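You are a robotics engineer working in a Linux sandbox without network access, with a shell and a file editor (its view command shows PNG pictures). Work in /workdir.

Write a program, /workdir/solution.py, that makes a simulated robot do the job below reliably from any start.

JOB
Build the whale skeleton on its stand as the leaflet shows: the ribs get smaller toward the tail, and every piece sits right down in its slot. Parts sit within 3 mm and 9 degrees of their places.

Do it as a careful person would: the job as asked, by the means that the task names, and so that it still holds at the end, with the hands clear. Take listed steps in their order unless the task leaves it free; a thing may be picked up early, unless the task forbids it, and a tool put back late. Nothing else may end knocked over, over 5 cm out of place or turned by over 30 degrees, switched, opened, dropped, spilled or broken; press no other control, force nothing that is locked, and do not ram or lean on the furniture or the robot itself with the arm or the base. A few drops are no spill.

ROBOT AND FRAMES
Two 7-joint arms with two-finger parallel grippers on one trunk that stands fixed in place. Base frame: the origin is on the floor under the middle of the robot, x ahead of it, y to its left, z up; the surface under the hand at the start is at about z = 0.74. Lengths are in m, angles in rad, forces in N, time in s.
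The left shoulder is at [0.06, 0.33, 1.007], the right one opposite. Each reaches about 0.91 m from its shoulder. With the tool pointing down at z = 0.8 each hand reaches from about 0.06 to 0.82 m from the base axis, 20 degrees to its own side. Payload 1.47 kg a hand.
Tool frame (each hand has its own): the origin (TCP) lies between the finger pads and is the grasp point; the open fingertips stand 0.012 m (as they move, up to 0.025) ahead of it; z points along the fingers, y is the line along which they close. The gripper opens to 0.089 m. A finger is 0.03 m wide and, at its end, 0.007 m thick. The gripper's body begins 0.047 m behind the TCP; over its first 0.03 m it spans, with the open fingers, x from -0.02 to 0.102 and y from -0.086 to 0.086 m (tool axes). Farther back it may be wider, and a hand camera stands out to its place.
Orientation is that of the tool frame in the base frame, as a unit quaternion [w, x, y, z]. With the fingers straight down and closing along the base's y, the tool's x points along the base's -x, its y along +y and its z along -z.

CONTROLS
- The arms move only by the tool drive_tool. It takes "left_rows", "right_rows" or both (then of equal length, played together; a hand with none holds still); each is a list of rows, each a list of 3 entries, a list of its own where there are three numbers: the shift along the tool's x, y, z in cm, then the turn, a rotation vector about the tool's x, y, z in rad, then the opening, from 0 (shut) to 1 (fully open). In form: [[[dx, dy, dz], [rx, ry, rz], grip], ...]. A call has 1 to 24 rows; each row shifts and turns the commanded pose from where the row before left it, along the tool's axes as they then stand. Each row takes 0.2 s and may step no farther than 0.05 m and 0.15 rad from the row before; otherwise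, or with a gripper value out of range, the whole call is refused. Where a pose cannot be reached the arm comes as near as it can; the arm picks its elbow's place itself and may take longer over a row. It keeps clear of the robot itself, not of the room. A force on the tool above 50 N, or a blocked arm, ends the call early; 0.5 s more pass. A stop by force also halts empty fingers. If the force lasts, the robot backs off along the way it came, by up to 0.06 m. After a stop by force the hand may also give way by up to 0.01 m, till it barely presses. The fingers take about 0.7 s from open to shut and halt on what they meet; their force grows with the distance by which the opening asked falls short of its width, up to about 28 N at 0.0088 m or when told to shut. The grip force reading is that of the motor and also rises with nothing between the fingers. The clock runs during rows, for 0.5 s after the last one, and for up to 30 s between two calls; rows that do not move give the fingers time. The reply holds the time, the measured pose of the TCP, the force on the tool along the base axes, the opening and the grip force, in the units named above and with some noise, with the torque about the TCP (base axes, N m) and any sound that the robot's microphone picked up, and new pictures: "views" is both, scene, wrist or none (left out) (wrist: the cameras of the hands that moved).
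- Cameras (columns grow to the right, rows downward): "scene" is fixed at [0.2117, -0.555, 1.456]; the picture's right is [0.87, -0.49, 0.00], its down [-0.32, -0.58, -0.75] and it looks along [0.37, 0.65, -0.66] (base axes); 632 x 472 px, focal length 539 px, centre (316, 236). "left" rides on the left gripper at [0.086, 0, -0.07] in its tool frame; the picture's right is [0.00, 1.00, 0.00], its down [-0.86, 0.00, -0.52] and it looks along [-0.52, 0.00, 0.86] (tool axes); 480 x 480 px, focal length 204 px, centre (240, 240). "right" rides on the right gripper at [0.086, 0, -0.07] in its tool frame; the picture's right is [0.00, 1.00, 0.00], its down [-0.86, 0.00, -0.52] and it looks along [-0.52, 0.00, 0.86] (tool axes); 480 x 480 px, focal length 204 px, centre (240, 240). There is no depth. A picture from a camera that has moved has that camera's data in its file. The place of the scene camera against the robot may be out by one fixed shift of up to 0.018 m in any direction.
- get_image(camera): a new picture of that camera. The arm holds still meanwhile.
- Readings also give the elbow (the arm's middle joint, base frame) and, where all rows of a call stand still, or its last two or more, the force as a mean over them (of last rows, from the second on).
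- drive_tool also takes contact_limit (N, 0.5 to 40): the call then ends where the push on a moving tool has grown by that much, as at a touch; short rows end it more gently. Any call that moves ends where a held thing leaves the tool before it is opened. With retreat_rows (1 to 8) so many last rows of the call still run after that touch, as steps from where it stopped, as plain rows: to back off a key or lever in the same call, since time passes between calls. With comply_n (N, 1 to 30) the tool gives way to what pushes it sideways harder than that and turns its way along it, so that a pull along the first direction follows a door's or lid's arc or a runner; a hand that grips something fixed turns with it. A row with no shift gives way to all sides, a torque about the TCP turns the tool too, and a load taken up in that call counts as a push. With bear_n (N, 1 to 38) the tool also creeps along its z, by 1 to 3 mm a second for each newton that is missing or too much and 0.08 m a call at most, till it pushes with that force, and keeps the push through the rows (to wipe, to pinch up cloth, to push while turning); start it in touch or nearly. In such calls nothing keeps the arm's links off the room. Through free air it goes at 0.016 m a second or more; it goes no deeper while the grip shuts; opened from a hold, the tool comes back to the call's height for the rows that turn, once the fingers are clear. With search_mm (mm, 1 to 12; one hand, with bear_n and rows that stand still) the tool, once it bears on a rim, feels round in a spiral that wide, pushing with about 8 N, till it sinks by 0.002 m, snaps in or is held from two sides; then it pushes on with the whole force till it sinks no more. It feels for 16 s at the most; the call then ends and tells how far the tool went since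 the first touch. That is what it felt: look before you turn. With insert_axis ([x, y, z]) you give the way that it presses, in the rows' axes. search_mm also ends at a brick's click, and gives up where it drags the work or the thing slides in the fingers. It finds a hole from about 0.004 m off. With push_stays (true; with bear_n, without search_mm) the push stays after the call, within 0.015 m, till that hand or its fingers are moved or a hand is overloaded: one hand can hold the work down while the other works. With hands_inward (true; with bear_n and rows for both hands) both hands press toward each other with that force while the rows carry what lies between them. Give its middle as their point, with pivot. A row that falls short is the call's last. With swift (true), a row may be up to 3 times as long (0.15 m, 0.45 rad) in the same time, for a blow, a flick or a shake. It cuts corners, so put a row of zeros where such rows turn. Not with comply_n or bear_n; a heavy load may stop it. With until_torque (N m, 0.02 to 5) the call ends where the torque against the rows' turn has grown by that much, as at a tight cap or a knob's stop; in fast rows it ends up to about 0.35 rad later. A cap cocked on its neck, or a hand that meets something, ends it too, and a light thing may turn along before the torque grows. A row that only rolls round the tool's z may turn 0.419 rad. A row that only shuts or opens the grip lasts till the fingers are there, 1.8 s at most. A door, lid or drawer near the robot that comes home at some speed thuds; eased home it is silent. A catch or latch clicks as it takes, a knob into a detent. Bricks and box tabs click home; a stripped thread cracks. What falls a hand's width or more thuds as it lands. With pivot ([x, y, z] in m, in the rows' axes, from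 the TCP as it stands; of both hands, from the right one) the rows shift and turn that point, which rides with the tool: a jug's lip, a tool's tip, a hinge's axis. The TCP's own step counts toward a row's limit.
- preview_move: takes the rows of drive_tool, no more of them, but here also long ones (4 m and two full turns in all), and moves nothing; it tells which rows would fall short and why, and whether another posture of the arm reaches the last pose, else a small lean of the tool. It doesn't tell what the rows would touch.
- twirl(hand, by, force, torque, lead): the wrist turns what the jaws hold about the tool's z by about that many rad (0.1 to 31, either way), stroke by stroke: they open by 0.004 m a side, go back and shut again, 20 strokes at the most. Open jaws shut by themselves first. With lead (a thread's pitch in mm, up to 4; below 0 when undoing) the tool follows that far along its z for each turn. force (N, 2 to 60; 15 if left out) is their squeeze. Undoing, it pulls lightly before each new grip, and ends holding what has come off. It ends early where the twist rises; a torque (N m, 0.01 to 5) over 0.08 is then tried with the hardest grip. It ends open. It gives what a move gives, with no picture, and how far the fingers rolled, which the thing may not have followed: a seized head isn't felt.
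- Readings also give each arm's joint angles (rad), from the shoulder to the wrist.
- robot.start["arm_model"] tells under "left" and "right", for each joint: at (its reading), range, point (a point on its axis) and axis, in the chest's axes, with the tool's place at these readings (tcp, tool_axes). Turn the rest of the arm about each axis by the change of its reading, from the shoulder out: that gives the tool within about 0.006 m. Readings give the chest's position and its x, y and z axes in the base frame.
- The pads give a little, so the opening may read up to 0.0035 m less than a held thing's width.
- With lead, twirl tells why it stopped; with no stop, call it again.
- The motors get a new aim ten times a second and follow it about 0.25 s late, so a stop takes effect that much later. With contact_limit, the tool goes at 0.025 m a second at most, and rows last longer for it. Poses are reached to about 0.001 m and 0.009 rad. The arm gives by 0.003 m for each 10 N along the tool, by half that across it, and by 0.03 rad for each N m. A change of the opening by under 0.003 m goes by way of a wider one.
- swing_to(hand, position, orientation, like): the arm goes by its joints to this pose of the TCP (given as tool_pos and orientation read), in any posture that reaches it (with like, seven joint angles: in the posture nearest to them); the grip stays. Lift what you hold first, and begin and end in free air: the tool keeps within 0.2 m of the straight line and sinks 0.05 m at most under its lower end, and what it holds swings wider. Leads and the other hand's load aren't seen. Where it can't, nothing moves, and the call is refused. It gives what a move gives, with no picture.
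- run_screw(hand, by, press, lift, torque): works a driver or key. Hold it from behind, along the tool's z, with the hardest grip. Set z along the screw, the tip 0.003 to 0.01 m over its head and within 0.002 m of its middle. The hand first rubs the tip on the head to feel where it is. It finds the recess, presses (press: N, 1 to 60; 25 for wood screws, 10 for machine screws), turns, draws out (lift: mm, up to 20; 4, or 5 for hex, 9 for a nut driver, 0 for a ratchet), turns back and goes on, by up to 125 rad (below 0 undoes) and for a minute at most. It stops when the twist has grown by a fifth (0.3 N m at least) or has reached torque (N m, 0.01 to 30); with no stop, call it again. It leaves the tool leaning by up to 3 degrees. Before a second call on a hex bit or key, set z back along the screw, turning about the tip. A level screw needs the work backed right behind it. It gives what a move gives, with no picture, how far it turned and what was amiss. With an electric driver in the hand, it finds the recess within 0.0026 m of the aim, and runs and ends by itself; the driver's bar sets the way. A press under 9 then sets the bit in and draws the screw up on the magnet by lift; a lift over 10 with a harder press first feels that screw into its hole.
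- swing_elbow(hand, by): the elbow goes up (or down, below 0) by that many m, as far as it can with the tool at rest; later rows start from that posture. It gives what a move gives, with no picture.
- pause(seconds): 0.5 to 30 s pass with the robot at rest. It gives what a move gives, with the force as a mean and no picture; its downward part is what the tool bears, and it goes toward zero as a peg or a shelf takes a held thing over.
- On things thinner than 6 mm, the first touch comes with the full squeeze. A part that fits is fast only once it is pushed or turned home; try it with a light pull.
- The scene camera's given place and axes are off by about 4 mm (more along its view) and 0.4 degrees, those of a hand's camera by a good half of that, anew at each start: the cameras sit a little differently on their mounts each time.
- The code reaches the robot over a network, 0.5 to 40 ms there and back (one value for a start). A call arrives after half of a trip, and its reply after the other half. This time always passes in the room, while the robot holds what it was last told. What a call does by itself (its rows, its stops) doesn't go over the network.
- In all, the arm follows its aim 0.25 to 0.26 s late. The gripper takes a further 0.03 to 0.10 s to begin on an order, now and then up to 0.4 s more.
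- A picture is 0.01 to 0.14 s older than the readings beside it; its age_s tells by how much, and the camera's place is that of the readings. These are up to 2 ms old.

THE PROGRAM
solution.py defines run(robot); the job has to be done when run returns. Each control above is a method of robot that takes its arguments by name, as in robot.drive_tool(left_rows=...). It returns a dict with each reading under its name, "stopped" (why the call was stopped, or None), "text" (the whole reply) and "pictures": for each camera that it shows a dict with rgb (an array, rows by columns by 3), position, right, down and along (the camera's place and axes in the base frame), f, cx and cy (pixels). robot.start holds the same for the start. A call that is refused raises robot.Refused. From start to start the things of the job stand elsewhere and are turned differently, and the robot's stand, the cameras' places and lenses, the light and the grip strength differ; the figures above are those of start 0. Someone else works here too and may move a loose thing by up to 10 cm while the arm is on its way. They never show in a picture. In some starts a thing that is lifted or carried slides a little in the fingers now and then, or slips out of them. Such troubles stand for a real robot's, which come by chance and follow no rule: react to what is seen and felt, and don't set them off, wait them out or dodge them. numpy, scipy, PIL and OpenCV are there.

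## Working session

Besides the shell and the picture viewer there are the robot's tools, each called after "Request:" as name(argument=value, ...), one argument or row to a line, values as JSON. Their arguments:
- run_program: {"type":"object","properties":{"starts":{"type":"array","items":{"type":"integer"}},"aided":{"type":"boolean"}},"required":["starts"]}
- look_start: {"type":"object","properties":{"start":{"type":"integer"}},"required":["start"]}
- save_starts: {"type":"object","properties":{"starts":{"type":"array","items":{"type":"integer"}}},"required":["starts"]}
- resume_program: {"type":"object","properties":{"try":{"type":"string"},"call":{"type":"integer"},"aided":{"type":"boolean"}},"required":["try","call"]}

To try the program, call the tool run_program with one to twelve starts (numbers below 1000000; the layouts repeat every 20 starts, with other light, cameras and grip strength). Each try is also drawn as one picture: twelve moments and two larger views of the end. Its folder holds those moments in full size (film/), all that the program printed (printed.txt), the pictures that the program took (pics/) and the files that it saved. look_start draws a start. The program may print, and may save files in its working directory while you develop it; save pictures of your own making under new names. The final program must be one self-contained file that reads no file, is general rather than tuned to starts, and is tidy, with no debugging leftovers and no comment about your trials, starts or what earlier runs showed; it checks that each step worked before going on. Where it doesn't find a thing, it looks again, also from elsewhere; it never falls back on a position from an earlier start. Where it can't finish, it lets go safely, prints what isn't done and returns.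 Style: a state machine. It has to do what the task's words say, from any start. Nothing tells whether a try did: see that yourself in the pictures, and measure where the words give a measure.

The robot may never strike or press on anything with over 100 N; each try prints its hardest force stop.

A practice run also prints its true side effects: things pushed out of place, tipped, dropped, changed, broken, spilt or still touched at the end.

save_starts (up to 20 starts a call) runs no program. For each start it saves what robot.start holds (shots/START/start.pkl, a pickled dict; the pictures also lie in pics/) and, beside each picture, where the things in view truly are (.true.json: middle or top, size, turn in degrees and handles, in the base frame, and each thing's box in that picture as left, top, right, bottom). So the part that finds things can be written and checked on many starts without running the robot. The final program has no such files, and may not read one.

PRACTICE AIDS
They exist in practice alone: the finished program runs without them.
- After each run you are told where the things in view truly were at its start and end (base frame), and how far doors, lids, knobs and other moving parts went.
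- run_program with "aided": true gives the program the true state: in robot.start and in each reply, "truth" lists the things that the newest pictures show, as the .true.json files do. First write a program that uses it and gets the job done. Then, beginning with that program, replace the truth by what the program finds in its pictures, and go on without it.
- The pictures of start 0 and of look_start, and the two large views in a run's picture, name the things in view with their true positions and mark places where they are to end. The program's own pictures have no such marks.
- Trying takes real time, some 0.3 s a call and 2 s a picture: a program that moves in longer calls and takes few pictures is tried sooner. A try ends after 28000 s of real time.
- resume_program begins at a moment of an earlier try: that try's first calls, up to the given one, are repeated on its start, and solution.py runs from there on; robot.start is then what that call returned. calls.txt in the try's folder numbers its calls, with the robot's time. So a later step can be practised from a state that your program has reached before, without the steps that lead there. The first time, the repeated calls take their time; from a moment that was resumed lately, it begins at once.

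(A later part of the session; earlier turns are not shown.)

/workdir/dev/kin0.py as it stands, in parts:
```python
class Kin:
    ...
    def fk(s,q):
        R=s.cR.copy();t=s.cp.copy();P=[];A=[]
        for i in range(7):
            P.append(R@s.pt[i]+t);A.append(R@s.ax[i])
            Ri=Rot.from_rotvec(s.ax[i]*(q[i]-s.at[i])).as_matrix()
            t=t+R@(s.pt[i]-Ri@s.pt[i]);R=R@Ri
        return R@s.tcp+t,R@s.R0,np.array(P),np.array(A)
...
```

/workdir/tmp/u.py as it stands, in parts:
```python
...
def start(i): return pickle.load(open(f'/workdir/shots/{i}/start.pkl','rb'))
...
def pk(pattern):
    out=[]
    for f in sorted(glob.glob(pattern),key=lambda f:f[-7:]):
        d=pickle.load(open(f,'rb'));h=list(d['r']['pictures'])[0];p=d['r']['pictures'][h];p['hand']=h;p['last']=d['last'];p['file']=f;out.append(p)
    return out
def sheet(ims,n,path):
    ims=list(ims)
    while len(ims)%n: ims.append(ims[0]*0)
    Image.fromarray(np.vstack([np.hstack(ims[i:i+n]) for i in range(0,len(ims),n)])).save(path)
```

View /workdir/start0/pics/000_scene.png

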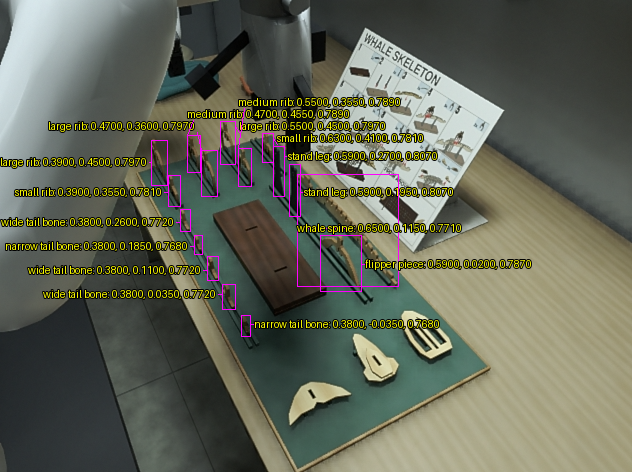

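```bash
cd /workdir; cat tmp/b1.py tmp/g1.py tmp/g2.py tmp/k.py; ls runs/011_start4 runs/011_start4/film; cat runs/012_start4/calls.txt | head -30
```

```text
from fit0 import *
import pickle,sys
P=pk('/workdir/runs/007_start4/cal_*.pkl')
print([ (p['f'],p['cx'],p['cy']) for p in (P[0],P[-1])])
names='hw hl s1 s2 sw st H'.split()
def model(g):
    hw,hl,s1,s2,sw,st,H=g
    return [Prism([rect(-hw,hw,-hl,hl),rect(-sw,sw,s1-st,s1+st),rect(-sw,sw,s2-st,s2+st)],'z',-H,0)]
g0=np.array([50,140,63,-63,12.3,2.8,20.])
# per hand: mount t(3), mount r(3), offset(3), f, k1, cx, cy, base rot(3)
x=np.r_[g0,534.5,9.5,770,0,0,0,np.zeros(32)]
mode=sys.argv[1]
def cam(x,p):
    c=x[13:29] if p['hand']=='left' else x[29:45]
    t,R=campose(p)
    if mode=='tcp':
        tp,Rt=tcp(p['last'],p['hand']);t=tp+Rt@[86,0,-70]
    t=t+R@c[:3]+c[6:9];R=rv(c[13:16]/1000)@R@rv(c[3:6]/1000)
    K=np.array([p['f']*(1+c[9]/1000),p['cx']+c[11],p['cy']+c[12],c[10]/1000])
    Rb=rv(x[10:13]/1000)
    return R.T@Rb,R.T@(x[7:10]-t),K
free=dict(a.split('=') for a in sys.argv[2:])
sg=lambda k,d:float(free.get(k,d))
c=np.r_[[3]*3,[6]*3,[2]*3,sg('f',1e-3),sg('k',1e-3),sg('c',1e-3),sg('c',1e-3),[sg('r',1e-3)]*3]
sig=np.r_[[10]*7,30,30,30,sg('t',1e-3),sg('t',1e-3),30,c,c];x0=x.copy()
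for rng in (4,3,2,1.5,1.5):
    M=[measure(feat(p['rgb'],sg('lum',0.2))*2,model(x[:7]),*cam(x,p),rng,OPEN) for p in P]
    def res(x,split=False):
        m=model(x[:7]);A,B,_,_=edges(m);out=[]
        for p,(I,F,q,n,w) in zip(P,M):
            R,t,K=cam(x,p);X=A[I]+F[:,None]*(B-A)[I];out.append(((project(K,X@R.T+t)-q)*n).sum(1)*w)
        return out if split else np.r_[np.concatenate(out),0.3*(x-x0)/sig]
    x=least_squares(res,x,loss='cauchy',f_scale=max(0.3,rng/5),x_scale=np.minimum(sig,1),max_nfev=15).x
r=res(x,True)
print('geom',x[:7],'pose',x[7:13]);print('L',x[13:29]);print('R',x[29:45])
print('mad',np.array([np.median(abs(v))*1.48 for v in r]),np.median(abs(np.concatenate(r)))*1.48)
pickle.dump(x,open('b1.pkl','wb'))
sheet([draw(P[i]['rgb'],model(x[:7]),*cam(x,P[i]),z=2)[0] for i in (1,4,6,12)],2,'s1.png')
for p,(I,F,q,n,w),v in zip(P,M,r):
    s=''
    for e in range(4):
        for ee in (e,e+12):
            k=I==ee
            if k.sum()>8:
                c=np.polyfit(F[k]-0.5,(v/w)[k],1);s+=f' | {ee:2d}: {c[1]:5.2f} {c[0]:5.2f} ({np.std((v/w)[k]-np.polyval(c,F[k]-.5)):.2f})'
    print(p['hand'][0],s)
from fit0 import *
import sys
def mir(h):
    h=np.array(h,float);m=(h*[-1,1])[::-1];m=m[abs(m[:,0])>1e-3];return np.vstack([h,m])
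NOTCH=[(2.75,0),(2.75,-11.6),(3.95,-14)]
def tab(T): return [(6,9.3),(6,T-3),(3,T)]
H={'large':NOTCH+[(9,-14),(10,-.7),(19,-1.3),(28,-14),(31,-37),(25,-66),(31,-66),(37,-37),(34,-11.2),(22.2,5),(8,6)]+tab(30),
'medium':NOTCH+[(9,-14),(10,-.7),(15.3,-1.2),(22.3,-9.7),(25,-27.5),(19.8,-50),(26,-50),(31,-27.5),(28.5,-6.8),(18.5,5),(8,6)]+tab(30),
'small':NOTCH+[(9,-14),(10,-.7),(12,-1),(17,-5),(19,-17.5),(15,-34),(21,-34),(25,-17.5),(23,-1.5),(15,5),(8,6)]+tab(30),
'wide':NOTCH+[(9,-14),(9.7,-6),(22,-4),(22,1.5),(10,3.3)]+tab(32),
'narrow':NOTCH+[(9,-14),(9.7,-4.5),(12,-4),(12,1.3),(11,2)]+tab(24),
'flipper':NOTCH+[(9,-14),(9.7,-7.3),(22,-10),(36,-30),(60,-50),(74,-50),(50,-16),(26,2),(8,6)]+tab(26),
'leg':[(10.8,-12),(12,-10.8),(12,0),(20,0),(20,4),(10,37),(10,103),(3.95,103),(2.75,100.6),(2.75,89)]}
TOP={'large':30,'medium':30,'small':30,'wide':32,'narrow':24,'flipper':26,'leg':103}
if __name__=='__main__':
  ims=[]
  for n,h in H.items():
    P=pk(f'/workdir/runs/005_start4/{n}_show*.pkl');h0=np.array(h,float)
    z0={'large':38.8,'medium':40.8,'small':40.4,'wide':45.3,'narrow':34.7,'flipper':37,'leg':113}[n]
    x=np.r_[-.5,0,z0,0,0,0,h0.ravel()];x0=x.copy();sig=np.r_[2,1,2,10,10,10,np.full(h0.size,1.)]
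    if n!='leg': sig[7]=1e-3
    else: sig[6+5]=1e-3
    def cam(x,p):
        tp,Rt=tcp(p['last'],'left');t,R,K=cam4(p);Rp=Rt@np.diag([1,-1,-1])@rv(x[3:6]/1000)
        return R.T@Rp,R.T@(tp+Rt@x[:3]-t),K
    mod=lambda x:[Prism([mir(x[6:].reshape(-1,2))],'y',-2.5,2.5)]
    def only(x):
        A,B,_,_=edges(mod(x));return lambda I:np.minimum(A[I,2],B[I,2])<z0-25
    for rng in (3,2,1.5,1.5):
        M=[]
        for p in P:
            I,F,q,nn,w=measure(feat(p['rgb']),mod(x),*cam(x,p),rng,step=1.5);k=points(mod(x),I,F)[0][:,2]<z0-26;M.append((I[k],F[k],q[k],nn[k],w[k]))
        def res(x):
            A,B,_,_=edges(mod(x));out=[]
            for p,(I,F,q,nn,w) in zip(P,M):
                R,t,K=cam(x,p);X=A[I]+F[:,None]*(B-A)[I];out.append(((project(K,X@R.T+t)-q)*nn).sum(1)*w)
            return np.r_[np.concatenate(out),0.3*(x-x0)/sig]
        s=least_squares(res,x,loss='cauchy',f_scale=0.4,x_scale=np.minimum(sig,1),max_nfev=15);x=s.x
    print(n,x[:6],np.median(abs(s.fun))*1.48,[tuple(np.round(v,1).tolist()) for v in x[6:].reshape(-1,2)])
from fit0 import *
from g1 import mir
G=dict(tail=-185.5,head=194.5,tz=-7.4,t2=-175.5,t3=-124.5,t4=-73,h4=72.5,h3=115.5,h2=175.5,hz=-6,hs=-1,ts=-1,hp=143,jl=25,sl=10,j=11,s=23,tp=-164,tl=8,tt=8,hn=106.3,hn2=101.3,tn=-142,tn2=-136,top=30,par=14,y0=0,dep=10,bot=-15,ld=8,c=2,pitch=18)
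def spine(g):
    g=type('g',(),dict(zip(G,g)));top=lambda y:g.top-g.par*((y-g.y0)/126)**2;c=g.c
    L=[(g.tail,g.ts),(g.tail,g.tz),(g.t2,g.bot),(g.t3,g.bot),(g.t4,0)]
    for y in (-63,63): L+=[(y-4,0),(y-2.8,2.4),(y-2.8,g.ld),(y+2.8,g.ld),(y+2.8,2.4),(y+4,0)]
    L+=[(g.h4,0),(g.h3,g.bot),(g.h2,g.bot),(g.head,g.hz),(g.head,g.hs)]
    post=[(g.jl,g.hs),(g.jl,g.j-c),(g.jl-c,g.j),(g.sl,g.j),(g.sl,g.s-c),(g.sl-c,g.s)]
    L+=[(g.hp+a,z) for a,z in post]+[(g.hp-a,z) for a,z in post[::-1]]+[(g.hn,g.hs),(g.hn2,top(g.hn2))]
    for n in range(13):
        y=(5-n)*g.pitch;f=top(y)-g.dep
        L+=[(y+4,top(y+4)),(y+2.8,top(y+4)-2.4),(y+2.8,f),(y-2.8,f),(y-2.8,top(y-4)-2.4),(y-4,top(y-4))]
    post=[(g.tl,g.ts),(g.tl,g.tt-c),(g.tl-c,g.tt)]
    L+=[(g.tn2,top(g.tn2)),(g.tn,g.ts)]+[(g.tp+a,z) for a,z in post]+[(g.tp-a,z) for a,z in post[::-1]]
    return [Prism([L],'x',-2.5,2.5)]
def solve(P,x,sig,mod,cam,keep=lambda X:np.ones(len(X),bool),mask=None,rngs=(3,2,1.5,1.5)):
    x0=x.copy()
    for rng in rngs:
        M=[]
        for p in P:
            I,F,q,nn,w=measure(feat(p['rgb']),mod(x),*cam(x,p),rng,mask,step=1.5);k=keep(points(mod(x),I,F)[0]);M.append((I[k],F[k],q[k],nn[k],w[k]))
        def res(x):
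            A,B,_,_=edges(mod(x));out=[]
            for p,(I,F,q,nn,w) in zip(P,M):
                R,t,K=cam(x,p);X=A[I]+F[:,None]*(B-A)[I];out.append(((project(K,X@R.T+t)-q)*nn).sum(1)*w)
            return np.r_[np.concatenate(out),0.3*(x-x0)/sig]
        s=least_squares(res,x,loss='cauchy',f_scale=0.4,x_scale=np.minimum(sig,1),max_nfev=12);x=s.x
    print('mad',np.median(abs(s.fun))*1.48);return x
if __name__=='__main__':
    P=pk('/workdir/runs/005_start4/spine_show*.pkl');n=len(G)
    x=np.r_[list(G.values()),-40.4,0,38.9,0,0,0,np.zeros(15)];sig=np.r_[np.full(n,1.5),2,1,2,10,10,10,np.full(15,0.3)];sig[n-1]=1e-3
    def cam(x,p):
        i=[q is p for q in P].index(True)
        tp,Rt=tcp(p['last'],'left');t,R,K=cam4(p);Rp=Rt@np.array([[0,1,0],[1,0,0],[0,0,-1.]])@rv(x[n+3:n+6]/1000)
        return R.T@Rp,R.T@(tp+Rt@x[n:n+3]-t+x[n+6+3*i:n+9+3*i]),K
    x=solve(P,x,sig,lambda x:spine(x[:n]),cam,lambda X:~((abs(X[:,1]-40)<21)&(X[:,2]>12)))
    print({k:round(float(v),2) for k,v in zip(G,x)},x[n:])
    L=spine(x[:n])[0].loops[0];c=L[:,0]*np.roll(L[:,1],-1)-L[:,1]*np.roll(L[:,0],-1);print('com',((L+np.roll(L,-1,0))*c[:,None]).sum(0)/3/c.sum(),c.sum()/2)
    F=pk('/workdir/runs/007_start4/flat_*.pkl')
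    hole=lambda a,b:rect(-a,a,-b,b)
    D={'fluke':([(8,18),(25,8),(43,-12),(50,-28),(28,-20),(8,-20),(0,-14),(2.8,8.3)],(465,-295),lambda v:[Prism([np.vstack([v[:7],(v[:6]*[-1,1])[::-1]]),hole(*v[7])],'z',0,5)]),
    'skull':([(0,62),(7,56),(16,26),(19,0),(27,-6),(27,-20),(12,-30),(0,28),(10,14),(16,-12),(10,-29),(2.8,10.3),(10,0)],(576.5,-295),lambda v:[Prism([np.vstack([v[:7],(v[1:7]*[-1,1])[::-1]]),hole(*v[11])],'z',0,5),Prism([np.vstack([v[7:11],(v[8:11]*[-1,1])[::-1]]),hole(*v[11])],'z',5,v[12,0])]),
    'jaw':([(0,62),(11,56),(22,36),(28,8),(28,-18),(21,-34),(8,44),(17,30),(22,6),(21,-22),(8,-22),(2.8,25.3)],(675,-295),lambda v:[Prism([np.vstack([v[:6],(v[1:6]*[-1,1])[::-1]]),hole(*v[11]),v[6:11],v[6:11]*[-1,1]],'z',0,5)])}
    for k,(name,(v,c,m)) in enumerate(D.items()):
        v=np.array(v,float);x=np.r_[c,759,0,v.ravel()];sig=np.r_[2,2,1,10,np.where(v.ravel()==0,1e-3,1)]
        if name=='skull': sig[4+5]=1
        def cam(x,p):
            t,R,K=cam4(p);return R.T@rv([0,0,x[3]/1000]),R.T@(x[:3]-t),K
        x=solve(F[3*k:3*k+3],x,sig,lambda x:m(x[4:].reshape(-1,2)),cam,mask=OPEN)
        print(name,x[:4],[tuple(np.round(a,1).tolist()) for a in x[4:].reshape(-1,2)])
import numpy as np, pickle
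from scipy.spatial.transform import Rotation as Rot
np.set_printoptions(suppress=True,linewidth=200)
def pose(r,h):
    w,x,y,z=r[h+'_orientation']
    return np.array(r[h+'_tool_pos'],float),Rot.from_quat([x,y,z,w]).as_matrix()
def quat(R):
    x,y,z,w=Rot.from_matrix(R).as_quat();return [w,x,y,z]
DOWN=np.array([[-1,0,0],[0,1,0],[0,0,-1.]])
def ori(yaw=0,pitch=0,roll=0):
    return Rot.from_euler('z',yaw,degrees=True).as_matrix()@Rot.from_euler('y',-pitch,degrees=True).as_matrix()@Rot.from_euler('x',roll,degrees=True).as_matrix()@DOWN
CAM=np.array([0.086,0,-0.07])
class Bot:
    def __init__(s,robot):
        s.robot=robot;s.r=robot.start;s.grip={'left':1.,'right':1.};s.n=0
        s.cmd={h:pose(s.r,h) for h in s.grip}
    def rows(s,h,p1,R1,step=0.045,n=None):
        p,R=s.cmd[h]
        rv=Rot.from_matrix(R.T@R1).as_rotvec()
        n=n or max(1,int(np.ceil(max(np.linalg.norm(p1-p)/step,np.linalg.norm(rv)/0.14))))
        rows=[]
        for i in range(n):
            Ri=R@Rot.from_rotvec(rv*i/n).as_matrix()
            rows.append([(Ri.T@(p1-p)/n*100).tolist(),(rv/n).tolist(),s.grip[h]])
        return rows
    def show(s,h,tag=''):
        p,R=pose(s.r,h);p1,R1=s.cmd[h]
        print(tag,h,'t',s.r['t'],'p',p,'err',np.round((p-p1)*1000,2),'deg',np.round(np.degrees(Rot.from_matrix(R@R1.T).as_rotvec()),2),'F',s.r[h+'_force'],'w',s.r[h+'_gripper_width'],'q',np.round(s.r[h+'_joint angles'],2),s.r['stopped'] or '')
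    def go(s,h,p1,R1,step=0.045,n=None,hold=0,**kw):
        p1=np.array(p1,float)
        rows=s.rows(h,p1,R1,step,n)+[[[0,0,0],[0,0,0],s.grip[h]]]*hold
        for i in range(0,len(rows),24):
            s.r=s.robot.drive_tool(**{h+'_rows':rows[i:i+24]},**kw)
            if s.r['stopped']: break
        s.cmd[h]=(p1,R1)
        s.show(h,'go')
        if s.r['stopped']: s.cmd[h]=pose(s.r,h)
        return s.r
    def swing(s,h,p,R,like=None):
        kw={} if like is None else dict(like=list(like))
        s.r=s.robot.swing_to(hand=h,position=list(map(float,p)),orientation=quat(R),**kw)
        s.cmd[h]=(np.array(p,float),R);s.show(h,'swing')
    def pause(s,h,t=0.5):
        s.r=s.robot.pause(seconds=t);s.show(h,'pause')
    def snap(s,cam,name=None):
        r=s.robot.get_image(camera=cam)
        s.n+=1
        pickle.dump(dict(r=r,last=s.r),open(f'{name or "snap"}_{s.n:03d}.pkl','wb'))
        return r
    def look(s,h,campos,R,name=None):
        s.go(h,np.array(campos)-R@CAM,R,hold=2)
        return s.snap(h,name)
class Kin:
    def __init__(s,start,h):
        m=start['arm_model'][h]
        s.at=np.array(m['at']);s.rng=np.array(m['range']);s.pt=np.array(m['point']);s.ax=np.array(m['axis'])
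        s.ax/=np.linalg.norm(s.ax,axis=1)[:,None]
        s.tcp=np.array(m['tcp']);s.R0=np.array(m['tool_axes']).T
        s.cp=np.array(start['chest position']);s.cR=np.array(start['chest axes']).T
    def fk(s,q):
        R=s.cR.copy();t=s.cp.copy();P=[];A=[]
        for i in range(7):
            P.append(R@s.pt[i]+t);A.append(R@s.ax[i])
            Ri=Rot.from_rotvec(s.ax[i]*(q[i]-s.at[i])).as_matrix()
            t=t+R@(s.pt[i]-Ri@s.pt[i]);R=R@Ri
        return R@s.tcp+t,R@s.R0,np.array(P),np.array(A)
    def ik(s,p,Rt,q0,pref=None,it=100):
        q=np.array(q0,float)
        for k in range(it):
            x,R,P,A=s.fk(q)
            e=np.r_[p-x,0.3*Rot.from_matrix(Rt@R.T).as_rotvec()]
            J=np.vstack([np.cross(A,x-P).T,0.3*A.T])
            Jp=J.T@np.linalg.inv(J@J.T+1e-4*np.eye(6))
            dq=Jp@e
            if pref is not None and k<it*0.7: dq+=0.3*(np.eye(7)-Jp@J)@(np.array([1,0,3,0,1,0,0])/3*(pref-q))
            dq*=min(1,0.3/max(1e-9,np.abs(dq).max()))
            q=np.clip(q+dq,s.rng[:,0]+0.05,s.rng[:,1]-0.05)
        return q,np.linalg.norm(e)
runs/011_start4:
above_003.pkl
above_008.pkl
above_013.pkl
above_018.pkl
above_023.pkl
above_028.pkl
above_033.pkl
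above_038.pkl
calls.txt
done_005.pkl
done_010.pkl
done_015.pkl
done_020.pkl
done_025.pkl
done_030.pkl
done_035.pkl
done_040.pkl
film
film.png
grip_002.pkl
grip_007.pkl
grip_012.pkl
grip_017.pkl
grip_022.pkl
grip_027.pkl
grip_032.pkl
grip_037.pkl
hover_001.pkl
hover_006.pkl
hover_011.pkl
hover_016.pkl
hover_021.pkl
hover_026.pkl
hover_031.pkl
hover_036.pkl
pics
printed.txt
seated_004.pkl
seated_009.pkl
seated_014.pkl
seated_019.pkl
seated_024.pkl
seated_029.pkl
seated_034.pkl
seated_039.pkl
solution.py

runs/011_start4/film:
00_0s.png
01_18s.png
02_36s.png
03_57s.png
04_75s.png
05_91s.png
06_110s.png
07_131s.png
08_158s.png
09_185s.png
10_223s.png
11_252s.png
1 3.5 s swing_to
2 6.5 s swing_to
3 8.5 s drive_tool
4 8.5 s get_image
5 10.4 s drive_tool
6 11.5 s drive_tool
7 11.5 s get_image
8 12.9 s drive_tool
9 14.8 s drive_tool
10 17.7 s drive_tool
11 20.4 s drive_tool
12 20.4 s get_image
13 21.5 s drive_tool
14 24.2 s drive_tool
15 24.2 s get_image
16 25.3 s drive_tool
17 26.8 s drive_tool
18 28.7 s drive_tool
19 28.7 s get_image
20 31.4 s swing_to
21 32.1 s drive_tool
22 32.1 s get_image
23 34.0 s drive_tool
24 35.1 s drive_tool
25 35.1 s get_image
26 36.4 s drive_tool
27 38.4 s drive_tool
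28 41.3 s drive_tool
29 44.0 s drive_tool
30 44.0 s get_image
```

```bash
cd /workdir/tmp; python -c "
from u import *
P=pk('/workdir/runs/011_start4/*_0*.pkl')
ims=[(255*(p['rgb']/255.)**0.7).astype(np.uint8) for p in P]
print([p['file'][-15:] for p in P])
sheet([ims[i] for i in (0,1,2,3,10,11,12,13,25,26,27,28)],4,'a.png')
P=pk('/workdir/runs/012_start4/*_0*.pkl')
ims=[(255*(p['rgb']/255.)**0.7).astype(np.uint8) for p in P]
print([p['file'][-15:] for p in P])
"; grep -v '^go\|^   grip\|^swing\|^grip' ../runs/012_start4/printed.txt | head -60
```

```text
['4/hover_001.pkl', 't4/grip_002.pkl', '4/above_003.pkl', '/seated_004.pkl', 't4/done_005.pkl', '4/hover_006.pkl', 't4/grip_007.pkl', '4/above_008.pkl', '/seated_009.pkl', 't4/done_010.pkl', '4/hover_011.pkl', 't4/grip_012.pkl', '4/above_013.pkl', '/seated_014.pkl', 't4/done_015.pkl', '4/hover_016.pkl', 't4/grip_017.pkl', '4/above_018.pkl', '/seated_019.pkl', 't4/done_020.pkl', '4/hover_021.pkl', 't4/grip_022.pkl', '4/above_023.pkl', '/seated_024.pkl', 't4/done_025.pkl', '4/hover_026.pkl', 't4/grip_027.pkl', '4/above_028.pkl', '/seated_029.pkl', 't4/done_030.pkl', '4/hover_031.pkl', 't4/grip_032.pkl', '4/above_033.pkl', '/seated_034.pkl', 't4/done_035.pkl', '4/hover_036.pkl', 't4/grip_037.pkl', '4/above_038.pkl', '/seated_039.pkl', 't4/done_040.pkl']
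['4/hover_001.pkl', 't4/grip_002.pkl', '4/above_003.pkl', '/seated_004.pkl', 't4/done_005.pkl', '4/hover_006.pkl', 't4/grip_007.pkl', '4/above_008.pkl', '/seated_009.pkl', 't4/done_010.pkl', '4/hover_011.pkl', 't4/grip_012.pkl', '4/above_013.pkl', '/seated_014.pkl', 't4/done_015.pkl', '4/hover_016.pkl', 't4/grip_017.pkl', '4/above_018.pkl', '/seated_019.pkl', 't4/done_020.pkl', '4/hover_021.pkl', 't4/grip_022.pkl', '4/above_023.pkl', '/seated_024.pkl', 't4/done_025.pkl', '4/hover_026.pkl', 't4/grip_027.pkl', '4/above_028.pkl', '/seated_029.pkl', 't4/done_030.pkl', '4/hover_031.pkl', 't4/grip_032.pkl', '4/above_033.pkl', '/seated_034.pkl', 't4/done_035.pkl', '4/hover_036.pkl', 't4/grip_037.pkl', '4/above_038.pkl', '/seated_039.pkl', 't4/done_040.pkl', '4/hover_041.pkl', 't4/grip_042.pkl', '4/above_043.pkl', '/seated_044.pkl', 't4/done_045.pkl']
===== flipper
   T hover flipper piece [0.64, -0.08, 0.787] -90.0 0 [0.749, 0.825]
   T hover whale spine [0.535, 0.015, 0.861] -90.0 0 [0.839, 0.884]
   T grip flipper piece [0.64, -0.081, 0.787] -90.0 0 [0.749, 0.826]
   T grip whale spine [0.535, 0.015, 0.861] -90.0 0 [0.839, 0.884]
   T above flipper piece [0.535, 0.1, 0.884] 0.0 1 [0.846, 0.922]
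   T above whale spine [0.535, 0.015, 0.861] -90.0 0 [0.839, 0.884]
   short by 0.6
   T seated flipper piece [0.535, 0.099, 0.85] 0.0 6 [0.812, 0.888]
   T seated whale spine [0.536, 0.015, 0.871] -90.0 10 [0.817, 0.925]
   T done flipper piece [0.535, 0.1, 0.854] 0.0 0 [0.816, 0.892]
   T done whale spine [0.535, 0.015, 0.861] -90.0 0 [0.839, 0.884]
===== wide
   T hover wide tail bone [0.43, 0.16, 0.772] -90.0 0 [0.749, 0.795]
   T hover whale spine [0.535, 0.015, 0.861] -90.0 0 [0.839, 0.884]
   T grip wide tail bone [0.43, 0.16, 0.772] -90.0 1 [0.749, 0.795]
   T grip whale spine [0.535, 0.015, 0.861] -90.0 0 [0.839, 0.884]
   T above wide tail bone [0.534, -0.044, 0.915] 0.0 0 [0.891, 0.938]
   T above whale spine [0.535, 0.015, 0.861] -90.0 0 [0.839, 0.884]
   short by -0.7
   T seated wide tail bone [0.536, -0.044, 0.88] 0.0 0 [0.857, 0.903]
   T seated whale spine [0.536, 0.015, 0.861] -90.0 0 [0.839, 0.884]
   T done wide tail bone [0.536, -0.044, 0.88] 0.0 0 [0.857, 0.903]
   T done whale spine [0.535, 0.015, 0.861] -90.0 0 [0.839, 0.884]
===== wide
   T hover wide tail bone [0.43, 0.01, 0.772] -90.0 0 [0.749, 0.795]
   T hover whale spine [0.535, 0.015, 0.861] -90.0 0 [0.839, 0.884]
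   T grip wide tail bone [0.43, 0.01, 0.772] -90.0 0 [0.749, 0.795]
   T grip whale spine [0.535, 0.015, 0.861] -90.0 0 [0.839, 0.884]
   T above wide tail bone [0.536, -0.044, 0.88] 0.0 0 [0.857, 0.903]
   T above whale spine [0.535, 0.015, 0.861] -90.0 0 [0.839, 0.884]
   short by -0.6
   T seated wide tail bone [0.535, -0.044, 0.88] 0.0 0 [0.857, 0.903]
   T seated whale spine [0.535, 0.015, 0.861] -90.0 0 [0.839, 0.884]
   T done wide tail bone [0.535, -0.044, 0.88] 0.0 0 [0.857, 0.903]
   T done whale spine [0.535, 0.015, 0.861] -90.0 0 [0.839, 0.884]
===== wide
   T hover wide tail bone [0.43, -0.065, 0.772] -90.0 0 [0.749, 0.795]
   T hover whale spine [0.535, 0.015, 0.861] -90.0 0 [0.839, 0.884]
   T grip wide tail bone [0.43, -0.065, 0.772] -90.0 0 [0.749, 0.795]
   T grip whale spine [0.535, 0.015, 0.861] -90.0 0 [0.839, 0.884]
   T above wide tail bone [0.536, -0.08, 0.907] 0.0 0 [0.884, 0.931]
   T above whale spine [0.535, 0.015, 0.861] -90.0 0 [0.839, 0.884]
   short by 0.7
   T seated wide tail bone [0.536, -0.08, 0.875] 0.0 0 [0.852, 0.898]
   T seated whale spine [0.535, 0.015, 0.862] -90.0 1 [0.837, 0.887]
   T done wide tail bone [0.536, -0.08, 0.875] 0.0 0 [0.852, 0.899]
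   T done whale spine [0.535, 0.015, 0.861] -90.0 0 [0.839, 0.884]
===== narrow
   T hover narrow tail bone [0.43, 0.085, 0.768] -90.0 0 [0.749, 0.787]
   T hover whale spine [0.535, 0.015, 0.861] -90.0 0 [0.839, 0.884]
   T grip narrow tail bone [0.43, 0.085, 0.768] -90.0 1 [0.749, 0.787]
   T grip whale spine [0.535, 0.015, 0.861] -90.0 0 [0.839, 0.884]
   T above narrow tail bone [0.535, -0.097, 0.904] 0.0 1 [0.884, 0.923]
   T above whale spine [0.535, 0.015, 0.861] -90.0 0 [0.839, 0.884]
   short by -4.9
   T seated narrow tail bone [0.535, -0.098, 0.865] 0.0 1 [0.846, 0.884]
   T seated whale spine [0.535, 0.016, 0.866] -90.0 4 [0.83, 0.903]
   T done narrow tail bone [0.535, -0.098, 0.868] 0.0 0 [0.849, 0.887]
   T done whale spine [0.535, 0.015, 0.861] -90.0 0 [0.839, 0.884]
```

View /workdir/tmp/a.png

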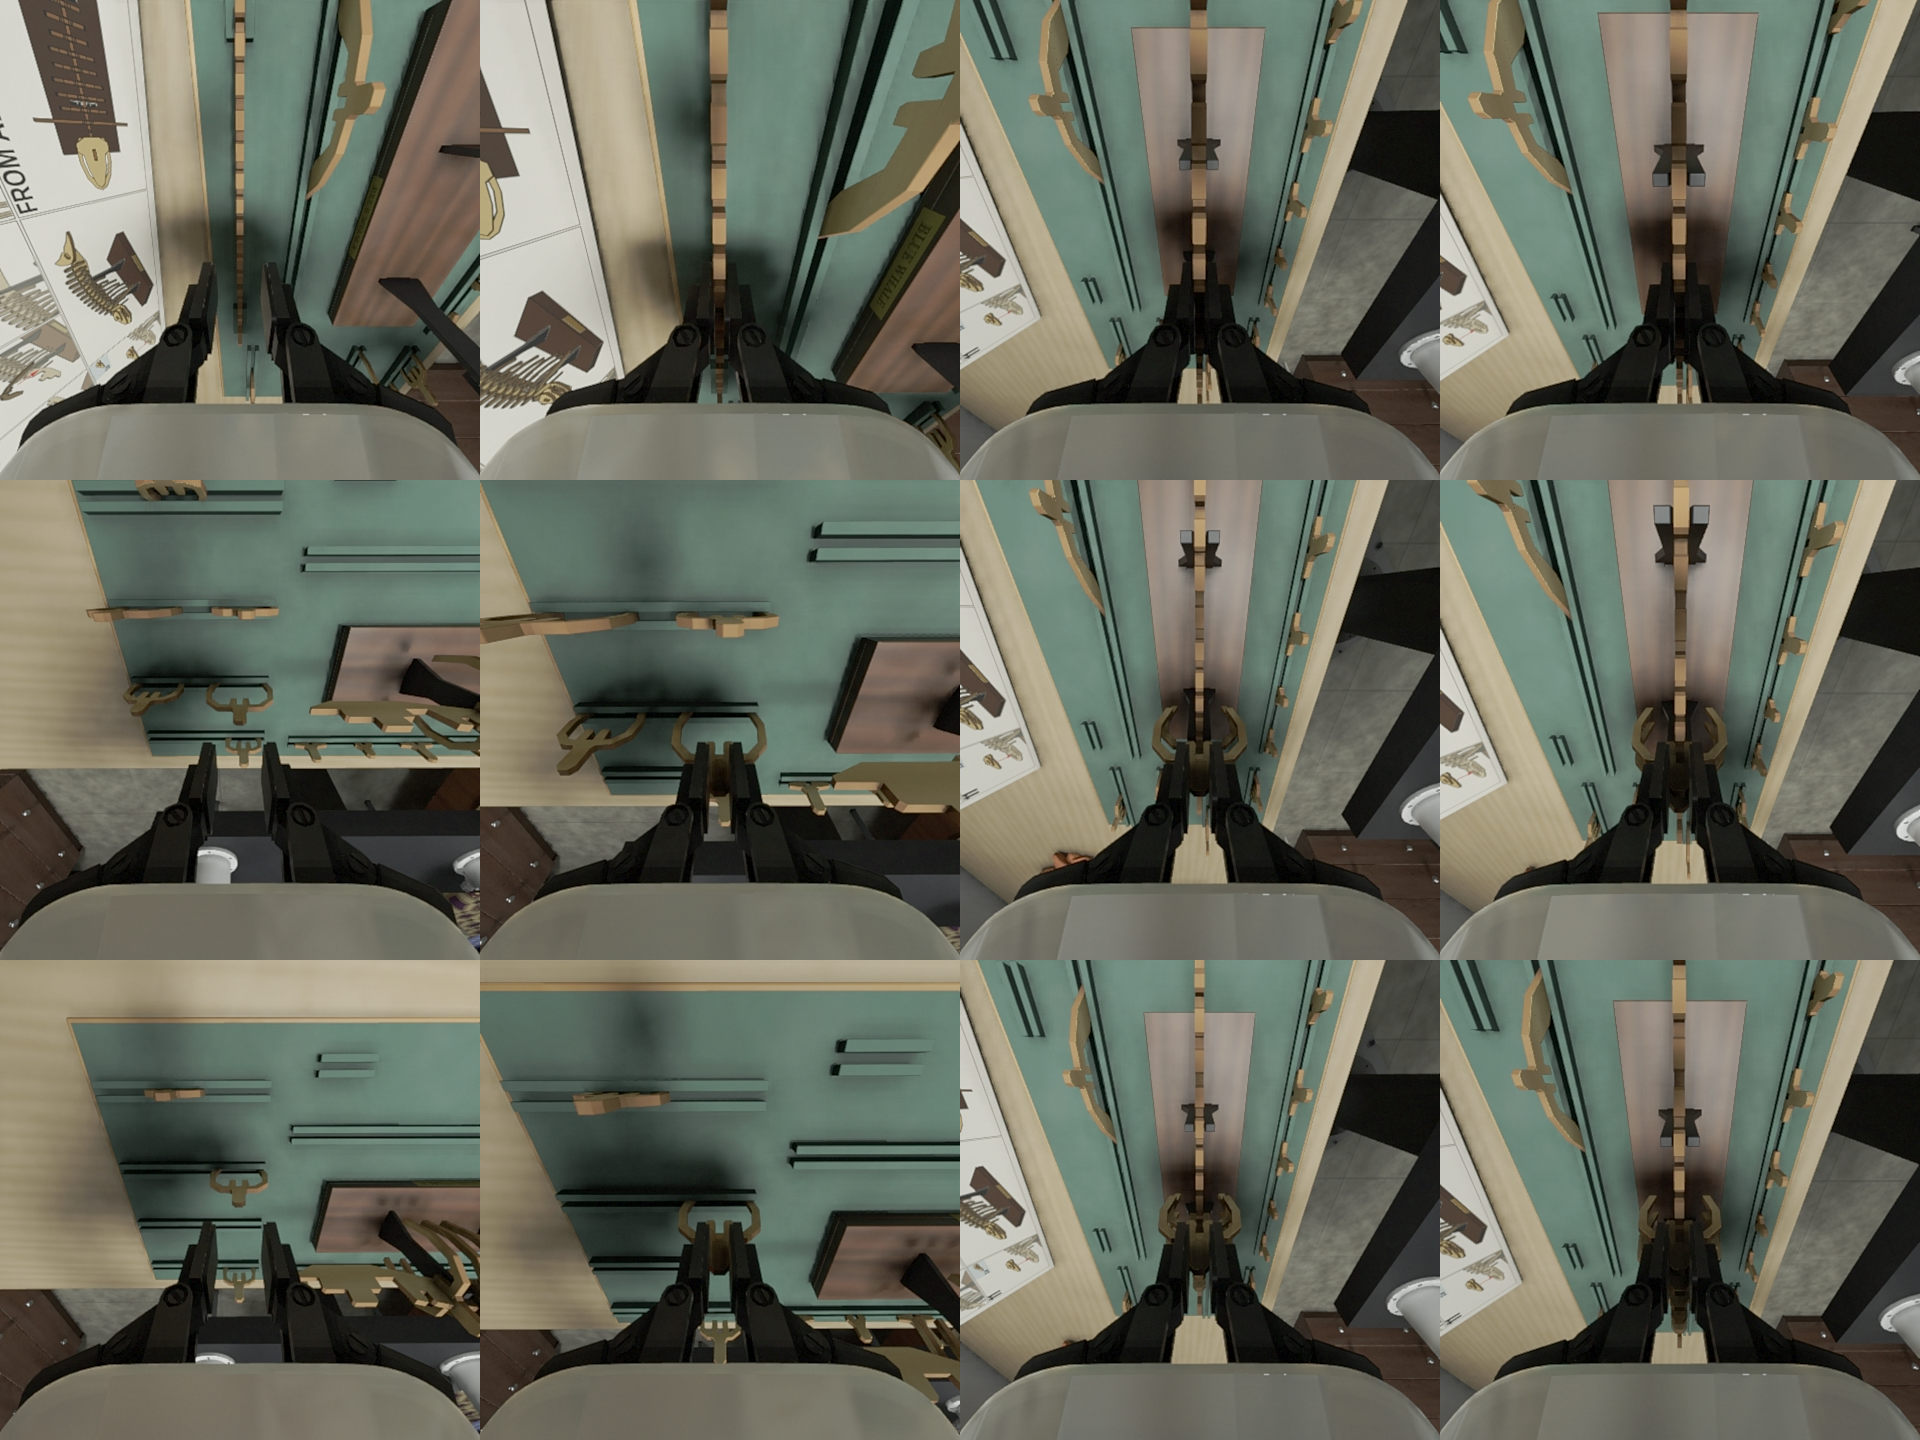

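```bash
cd /workdir/tmp; python -c "
from u import *
np.set_printoptions(suppress=True,linewidth=200,precision=4)
exec(open('../dev/kin0.py').read().replace('Rot.','__import__(\"scipy.spatial.transform\",fromlist=[\"x\"]).Rotation.'))
s=start(0)
for h in ('left','right'):
    K=Kin(s,h);p,R,P,A=K.fk(np.zeros(7));print(h);print(np.c_[P,A,K.rng]);print(p);print(R)
for i in range(20):
    s=start(i);print(i,s['chest position'],np.round(np.array(s['chest axes'])[0],3),s['left_tool_pos'],s['right_tool_pos'],s['left_orientation'],np.round(s['left_joint angles'],1),np.round(s['right_joint angles'],1))
"; grep -h "out of reach\|left the tool" -r ../runs/*/printed.txt | head -5; cat ../runs/009_start4/printed.txt | head -70
```

```text
left
[[ 0.0601  0.33    1.007   0.      0.     -1.     -3.0543  3.0543]
 [ 0.0601  0.33    1.007  -0.      1.      0.     -2.0246  2.0595]
 [ 0.0601  0.33    1.3    -0.0001  0.     -1.     -3.0543  3.0543]
 [ 0.1126  0.33    1.3    -0.0001  1.     -0.     -0.0524  3.1591]
 [ 0.0351  0.3301  1.6425 -0.0001 -0.     -1.     -3.0543  3.0543]
 [ 0.0351  0.3301  1.6425 -0.0002  1.     -0.0001 -1.6581  3.1067]
 [-0.0409  0.33    1.7395 -0.     -0.     -1.     -3.0543  3.0543]]
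[-0.0409  0.33    1.8893]
[[-1.      0.0002  0.    ]
 [-0.0002 -1.      0.    ]
 [ 0.      0.      1.    ]]
right
[[ 0.0601 -0.33    1.007   0.      0.      1.     -3.0543  3.0543]
 [ 0.0601 -0.33    1.007  -0.      1.      0.     -2.0246  2.0595]
 [ 0.0601 -0.33    1.3    -0.0001  0.0001  1.     -3.0543  3.0543]
 [ 0.1126 -0.33    1.3    -0.0001  1.     -0.     -0.0524  3.1591]
 [ 0.035  -0.33    1.6424  0.      0.0001  1.     -3.0543  3.0543]
 [ 0.035  -0.33    1.6424 -0.0002  1.     -0.     -1.6581  3.1067]
 [-0.041  -0.33    1.7394 -0.     -0.      1.     -3.0543  3.0543]]
[-0.041  -0.33    1.8892]
[[-1.      0.0003 -0.    ]
 [-0.0003 -1.     -0.    ]
 [-0.     -0.      1.    ]]
0 [0.0001, 0.0, 1.007] [1. 0. 0.] [0.4475, 0.4338, 1.0149] [0.4621, -0.0259, 1.1011] [0.0, 0.0, 1.0, 0.0] [-1.1 -0.4  0.7  2.2  0.2  1.3  2.7] [ 0.4  0.1  0.2  1.5 -0.   1.5 -2.5]
1 [-0.0, 0.0002, 1.0071] [1. 0. 0.] [0.4125, 0.2098, 1.0541] [0.4395, -0.1449, 1.0075] [0.0, 0.0, 1.0, 0.0] [ 0.7 -0.4 -0.3  2.2 -0.1  1.4 -2.7] [ 1.5 -0.3 -0.9  2.1 -0.3  1.2 -2.5]
2 [-0.0001, -0.0001, 1.0071] [1. 0. 0.] [0.425, 0.1829, 1.017] [0.4463, -0.1231, 1.0483] [0.0, 0.0, 1.0, 0.0] [ 0.7 -0.3 -0.3  2.2 -0.1  1.2 -2.7] [ 0.7 -0.1 -0.2  2.  -0.   1.3 -2.6]
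3 [-0.0, -0.0002, 1.0071] [1. 0. 0.] [0.3682, 0.2808, 1.0943] [0.4575, -0.0699, 1.0083] [0.0, 0.0, 1.0, 0.0] [ 1.4 -0.9 -0.7  2.1 -0.6  1.7 -2.3] [ 0.5 -0.   0.1  1.9  0.   1.2 -2.6]
4 [-0.0001, -0.0, 1.0071] [1. 0. 0.] [0.3848, 0.257, 1.0942] [0.3869, -0.0623, 1.0854] [0.001, 0.0, 1.0, 0.0] [ 1.4 -0.8 -0.8  2.1 -0.5  1.7 -2.3] [ 0.7 -0.2  0.   1.9  0.   1.4 -2.5]
5 [-0.0001, -0.0001, 1.0071] [1. 0. 0.] [0.308, 0.6446, 1.1001] [0.4486, -0.1139, 1.0129] [0.0, 0.0, 1.0, 0.0] [-0.6 -0.3 -0.3  1.9 -0.1  1.5  2.3] [ 0.6 -0.1 -0.1  2.  -0.   1.2 -2.6]
6 [-0.0001, 0.0, 1.0072] [1. 0. 0.] [0.4574, 0.449, 1.0095] [0.3907, -0.0245, 1.0918] [0.0, 0.0, 1.0, 0.0] [-1.  -0.3  0.6  2.1  0.2  1.2  2.7] [ 0.6 -0.1  0.1  1.8  0.   1.4 -2.4]
7 [-0.0, -0.0002, 1.007] [1. 0. 0.] [0.3652, 0.1414, 1.0933] [0.4098, -0.2153, 1.0339] [0.0, 0.0, 1.0, 0.0] [ 1.1 -0.4 -0.4  2.1 -0.2  1.5 -2.4] [ 1.4 -0.6 -0.8  2.2 -0.4  1.4 -2.4]
8 [0.0, -0.0001, 1.0071] [1. 0. 0.] [0.3918, 0.2464, 1.0935] [0.4557, -0.0792, 1.0484] [0.001, -0.001, 1.0, 0.0] [ 1.5 -0.8 -0.8  2.1 -0.5  1.7 -2.3] [ 0.5 -0.   0.1  1.8  0.   1.3 -2.6]
9 [-0.0001, -0.0001, 1.007] [1. 0. 0.] [0.398, 0.2358, 1.0502] [0.4261, -0.1802, 1.018] [0.0, 0.0, 1.0, 0.0] [ 0.6 -0.5 -0.3  2.2 -0.1  1.4 -2.7] [ 1.4 -0.5 -0.9  2.2 -0.4  1.3 -2.4]
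10 [-0.0001, 0.0001, 1.0069] [1. 0. 0.] [0.4618, 0.3009, 1.0137] [0.3833, -0.0792, 1.091] [0.0, 0.0, 1.0, 0.0] [ 0.9 -0.4 -0.7  2.2 -0.2  1.3 -2.9] [ 0.8 -0.2 -0.1  1.9 -0.   1.4 -2.5]
11 [0.0, -0.0, 1.0068] [1. 0. 0.] [0.47, 0.3034, 1.0424] [0.4334, -0.1625, 1.0516] [0.0, -0.001, 1.0, 0.0] [ 1.2 -0.5 -1.   2.  -0.4  1.4 -2.7] [ 1.5 -0.4 -0.9  2.  -0.3  1.4 -2.4]
12 [0.0001, -0.0, 1.0071] [1. 0. 0.] [0.4188, 0.3481, 1.0171] [0.3902, -0.0356, 1.0695] [0.0, 0.0, 1.0, 0.0] [-0.6 -0.5  0.5  2.3  0.2  1.3  2.9] [ 0.6 -0.1  0.1  1.9  0.   1.4 -2.4]
13 [-0.0, -0.0001, 1.0071] [1. 0. 0.] [0.3843, 0.2576, 1.1004] [0.5588, -0.0142, 0.9949] [0.0, 0.0, 1.0, 0.0] [ 0.9 -0.6 -0.5  2.1 -0.2  1.6 -2.7] [ 0.2  0.4  0.5  1.4 -0.2  1.3 -2.4]
14 [-0.0001, 0.0001, 1.007] [1. 0. 0.] [0.3918, 0.2467, 1.0509] [0.3761, -0.1096, 1.0942] [0.0, 0.0, 1.0, 0.0] [ 0.6 -0.5 -0.3  2.2 -0.1  1.4 -2.8] [ 0.9 -0.3 -0.2  2.  -0.1  1.5 -2.5]
15 [-0.0, -0.0001, 1.0069] [1. 0. 0.] [0.3509, 0.3018, 1.0985] [0.3858, -0.0685, 1.0553] [0.0, 0.0, 1.0, 0.0] [ 1.4 -1.  -0.7  2.2 -0.6  1.8 -2.3] [ 0.6 -0.2  0.   2.   0.   1.3 -2.5]
16 [-0.0001, -0.0001, 1.0071] [1. 0. 0.] [0.4193, 0.1959, 1.0877] [0.4352, -0.1576, 0.9923] [0.0, 0.0, 1.0, 0.0] [ 0.7 -0.3 -0.3  2.  -0.1  1.4 -2.7] [ 1.5 -0.4 -0.9  2.2 -0.3  1.2 -2.5]
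17 [0.0001, 0.0001, 1.0069] [1. 0. 0.] [0.3832, 0.3355, 1.0999] [0.4591, -0.0586, 1.0144] [0.0, -0.001, 1.0, 0.0] [ 1.4 -1.  -0.8  2.1 -0.6  1.8 -2.5] [ 0.5  0.   0.1  1.9 -0.   1.2 -2.5]
18 [0.0002, -0.0002, 1.0069] [1. 0. 0.] [0.4744, 0.2458, 1.0122] [0.3777, -0.1037, 1.0758] [0.001, 0.0, 1.0, 0.0] [ 1.5 -0.5 -1.1  2.1 -0.5  1.3 -2.5] [ 0.9 -0.3 -0.2  2.  -0.1  1.4 -2.5]
19 [-0.0, -0.0001, 1.0072] [1. 0. 0.] [0.4295, 0.1725, 0.999] [0.3561, -0.163, 1.0929] [0.0, 0.0, 1.0, 0.0] [ 0.7 -0.3 -0.3  2.2 -0.1  1.2 -2.7] [ 1.1 -0.5 -0.4  2.1 -0.2  1.5 -2.4]
go left t 322.3 p [ 0.4901 -0.0369  0.9996] err [-44.9  31.1  -0.4] deg [  0.08   0.08 -37.02] F [0.5, -0.2, -0.9] w 0.0001 q [ 0.69  0.31  0.02  1.55 -0.    1.28 -1.51] stopped in row 9 (left hand): the held thing left the tool; the commanded pose is now the measured one
go left t 18.1 p [0.5349 0.0754 0.8852] err [-0.1 -0.1  0.2] deg [-0.23  0.23 -0.11] F [-0.6, 0.4, 0.1] w 0.0046 q [ 0.58  0.31 -0.1   1.88  0.04  0.95  0.46] 
   T [0.535, 0.075, 0.833] 0.0 0 [0.775, 0.89]
dy 2.5
go left t 20.2 p [0.5354 0.0751 0.8814] err [ 0.4 -0.4  5.4] deg [-0.23  0.23 -0.11] F [-0.6, 0.8, 0.6] w 0.0046 q [ 0.58  0.32 -0.1   1.88  0.04  0.94  0.46] stopped in row 8 (left hand): the force on the tool changed by as much as was asked; the commanded pose now lies on the row's line, as far along as the tool got
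   T [0.535, 0.075, 0.829] 0.0 0 [0.771, 0.887]
go left t 21.1 p [0.5345 0.0755 0.8864] err [-0.5  0.   0.4] deg [ 0.34 -0.34 -0.11] F [-0.1, 0.1, -0.1] w 0.0046 q [ 0.59  0.31 -0.1   1.89  0.03  0.94  0.47] 
   T [0.535, 0.076, 0.829] 0.0 0 [0.771, 0.887]
go left t 22.2 p [0.5346 0.0749 0.8858] err [-0.4  0.3  0.8] deg [ 0.34 -0.34 -0.11] F [-0.6, 1.2, 2.6] w 0.0046 q [ 0.59  0.31 -0.1   1.88  0.03  0.95  0.48] 
   T [0.535, 0.075, 0.829] 0.0 1 [0.771, 0.886]
dy 1.6
go left t 23.6 p [0.5346 0.0747 0.8858] err [-0.4  0.1  9.8] deg [ 0.34 -0.34 -0.11] F [-0.2, -0.3, 1.4] w 0.0046 q [ 0.59  0.31 -0.1   1.88  0.03  0.95  0.48] stopped in row 4 (left hand): the force on the tool changed by as much as was asked; the commanded pose now lies on the row's line, as far along as the tool got
   T [0.535, 0.075, 0.829] 0.0 1 [0.771, 0.887]
go left t 24.3 p [0.5346 0.0748 0.8859] err [-0.4  0.2 -0.1] deg [-0.11  0.23  0.46] F [-0.4, 0.8, 0.3] w 0.0046 q [ 0.58  0.31 -0.1   1.88  0.04  0.95  0.47] 
   T [0.535, 0.075, 0.829] 0.0 1 [0.771, 0.887]
go left t 25.4 p [0.535  0.074  0.8857] err [0.  0.  0.7] deg [0.11 0.23 0.46] F [0.3, 0.2, 3.1] w 0.0046 q [ 0.58  0.32 -0.1   1.88  0.04  0.95  0.48] 
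   T [0.535, 0.074, 0.829] 0.0 1 [0.771, 0.887]
dy 1.0
go left t 26.9 p [0.5349 0.0737 0.8857] err [-0.1 -0.3  9.7] deg [-0.11  0.23  0.34] F [-0.4, 0.3, 1.1] w 0.0046 q [ 0.58  0.32 -0.1   1.88  0.04  0.95  0.47] stopped in row 5 (left hand): the force on the tool changed by as much as was asked; the commanded pose now lies on the row's line, as far along as the tool got
   T [0.535, 0.074, 0.829] 0.0 1 [0.771, 0.887]
go left t 27.7 p [0.5356 0.0746 0.8868] err [0.6 0.6 0.8] deg [-0.   -0.34 -0.11] F [0.0, 0.5, 0.6] w 0.0046 q [ 0.58  0.31 -0.1   1.88  0.04  0.94  0.47] 
   T [0.536, 0.075, 0.83] 0.0 0 [0.772, 0.887]
go left t 28.9 p [0.5357 0.0734 0.886 ] err [ 0.7 -0.1  1. ] deg [-0.11 -0.34 -0.11] F [0.3, -0.7, -0.6] w 0.0046 q [ 0.58  0.31 -0.1   1.88  0.04  0.94  0.47] 
   T [0.536, 0.074, 0.829] 0.0 0 [0.771, 0.887]
dy 0.5
go left t 30.1 p [0.5357 0.0734 0.886 ] err [ 0.7 -0.1 10. ] deg [-0.   -0.23 -0.11] F [-0.3, -0.2, 0.4] w 0.0046 q [ 0.58  0.31 -0.1   1.88  0.04  0.94  0.47] stopped in row 4 (left hand): the force on the tool changed by as much as was asked; the commanded pose now lies on the row's line, as far along as the tool got
   T [0.536, 0.074, 0.829] 0.0 0 [0.771, 0.887]
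go left t 30.8 p [0.5341 0.0735 0.8859] err [-0.9  0.  -0.1] deg [-0.11  0.34 -0.23] F [-1.3, -0.7, 0.8] w 0.0046 q [ 0.58  0.31 -0.09  1.88  0.04  0.95  0.47] 
   T [0.534, 0.074, 0.829] 0.0 1 [0.771, 0.887]
go left t 32.0 p [0.5342 0.0734 0.8859] err [-0.8  0.4  0.9] deg [ 0.    0.23 -0.11] F [-0.4, -0.1, 1.9] w 0.0046 q [ 0.58  0.32 -0.09  1.88  0.04  0.95  0.47] 
   T [0.534, 0.074, 0.829] 0.0 1 [0.771, 0.887]
dy 0
go left t 33.5 p [0.5342 0.0734 0.8859] err [-0.8  0.4  9.9] deg [ 0.    0.23 -0.11] F [0.1, 0.1, 1.9] w 0.0046 q [ 0.58  0.32 -0.09  1.88  0.04  0.95  0.47] stopped in row 5 (left hand): the force on the tool changed by as much as was asked; the commanded pose now lies on the row's line, as far along as the tool got
   T [0.534, 0.074, 0.829] 0.0 1 [0.771, 0.887]
go left t 34.2 p [0.5352 0.0735 0.8857] err [ 0.2  0.5 -0.3] deg [-0.   -0.23 -0.11] F [-0.5, 0.0, 0.7] w 0.0046 q [ 0.58  0.31 -0.09  1.88  0.03  0.94  0.47] 
   T [0.536, 0.074, 0.829] 0.0 0 [0.771, 0.887]
```

```bash
cd /workdir/tmp; ls ../runs/007_start4 | head -60; python -c "
from fit0 import *
P=pk('/workdir/runs/007_start4/flat_*.pkl')
ims=[cv2.resize((255*(p['rgb']/255.)**0.7).astype(np.uint8),None,fx=1.3,fy=1.3) for p in P]
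sheet(ims[:9],3,'a.png')
"
```

```text
cal_left_001.pkl
cal_left_002.pkl
cal_left_003.pkl
cal_left_004.pkl
cal_left_005.pkl
cal_left_006.pkl
cal_left_007.pkl
cal_left_008.pkl
cal_left_009.pkl
cal_left_010.pkl
cal_right_018.pkl
cal_right_019.pkl
cal_right_020.pkl
cal_right_021.pkl
cal_right_022.pkl
cal_right_023.pkl
cal_right_024.pkl
cal_right_025.pkl
cal_right_026.pkl
calls.txt
film
film.png
flat_right_027.pkl
flat_right_028.pkl
flat_right_029.pkl
flat_right_030.pkl
flat_right_031.pkl
flat_right_032.pkl
flat_right_033.pkl
flat_right_034.pkl
flat_right_035.pkl
grip_right_036.pkl
grip_right_037.pkl
grip_right_038.pkl
grip_right_039.pkl
grip_right_040.pkl
grip_right_041.pkl
grip_right_042.pkl
grip_right_043.pkl
grip_right_044.pkl
pics
printed.txt
rack_left_011.pkl
rack_left_012.pkl
rack_left_013.pkl
rack_left_014.pkl
rack_left_015.pkl
rack_left_016.pkl
rack_left_017.pkl
solution.py
```

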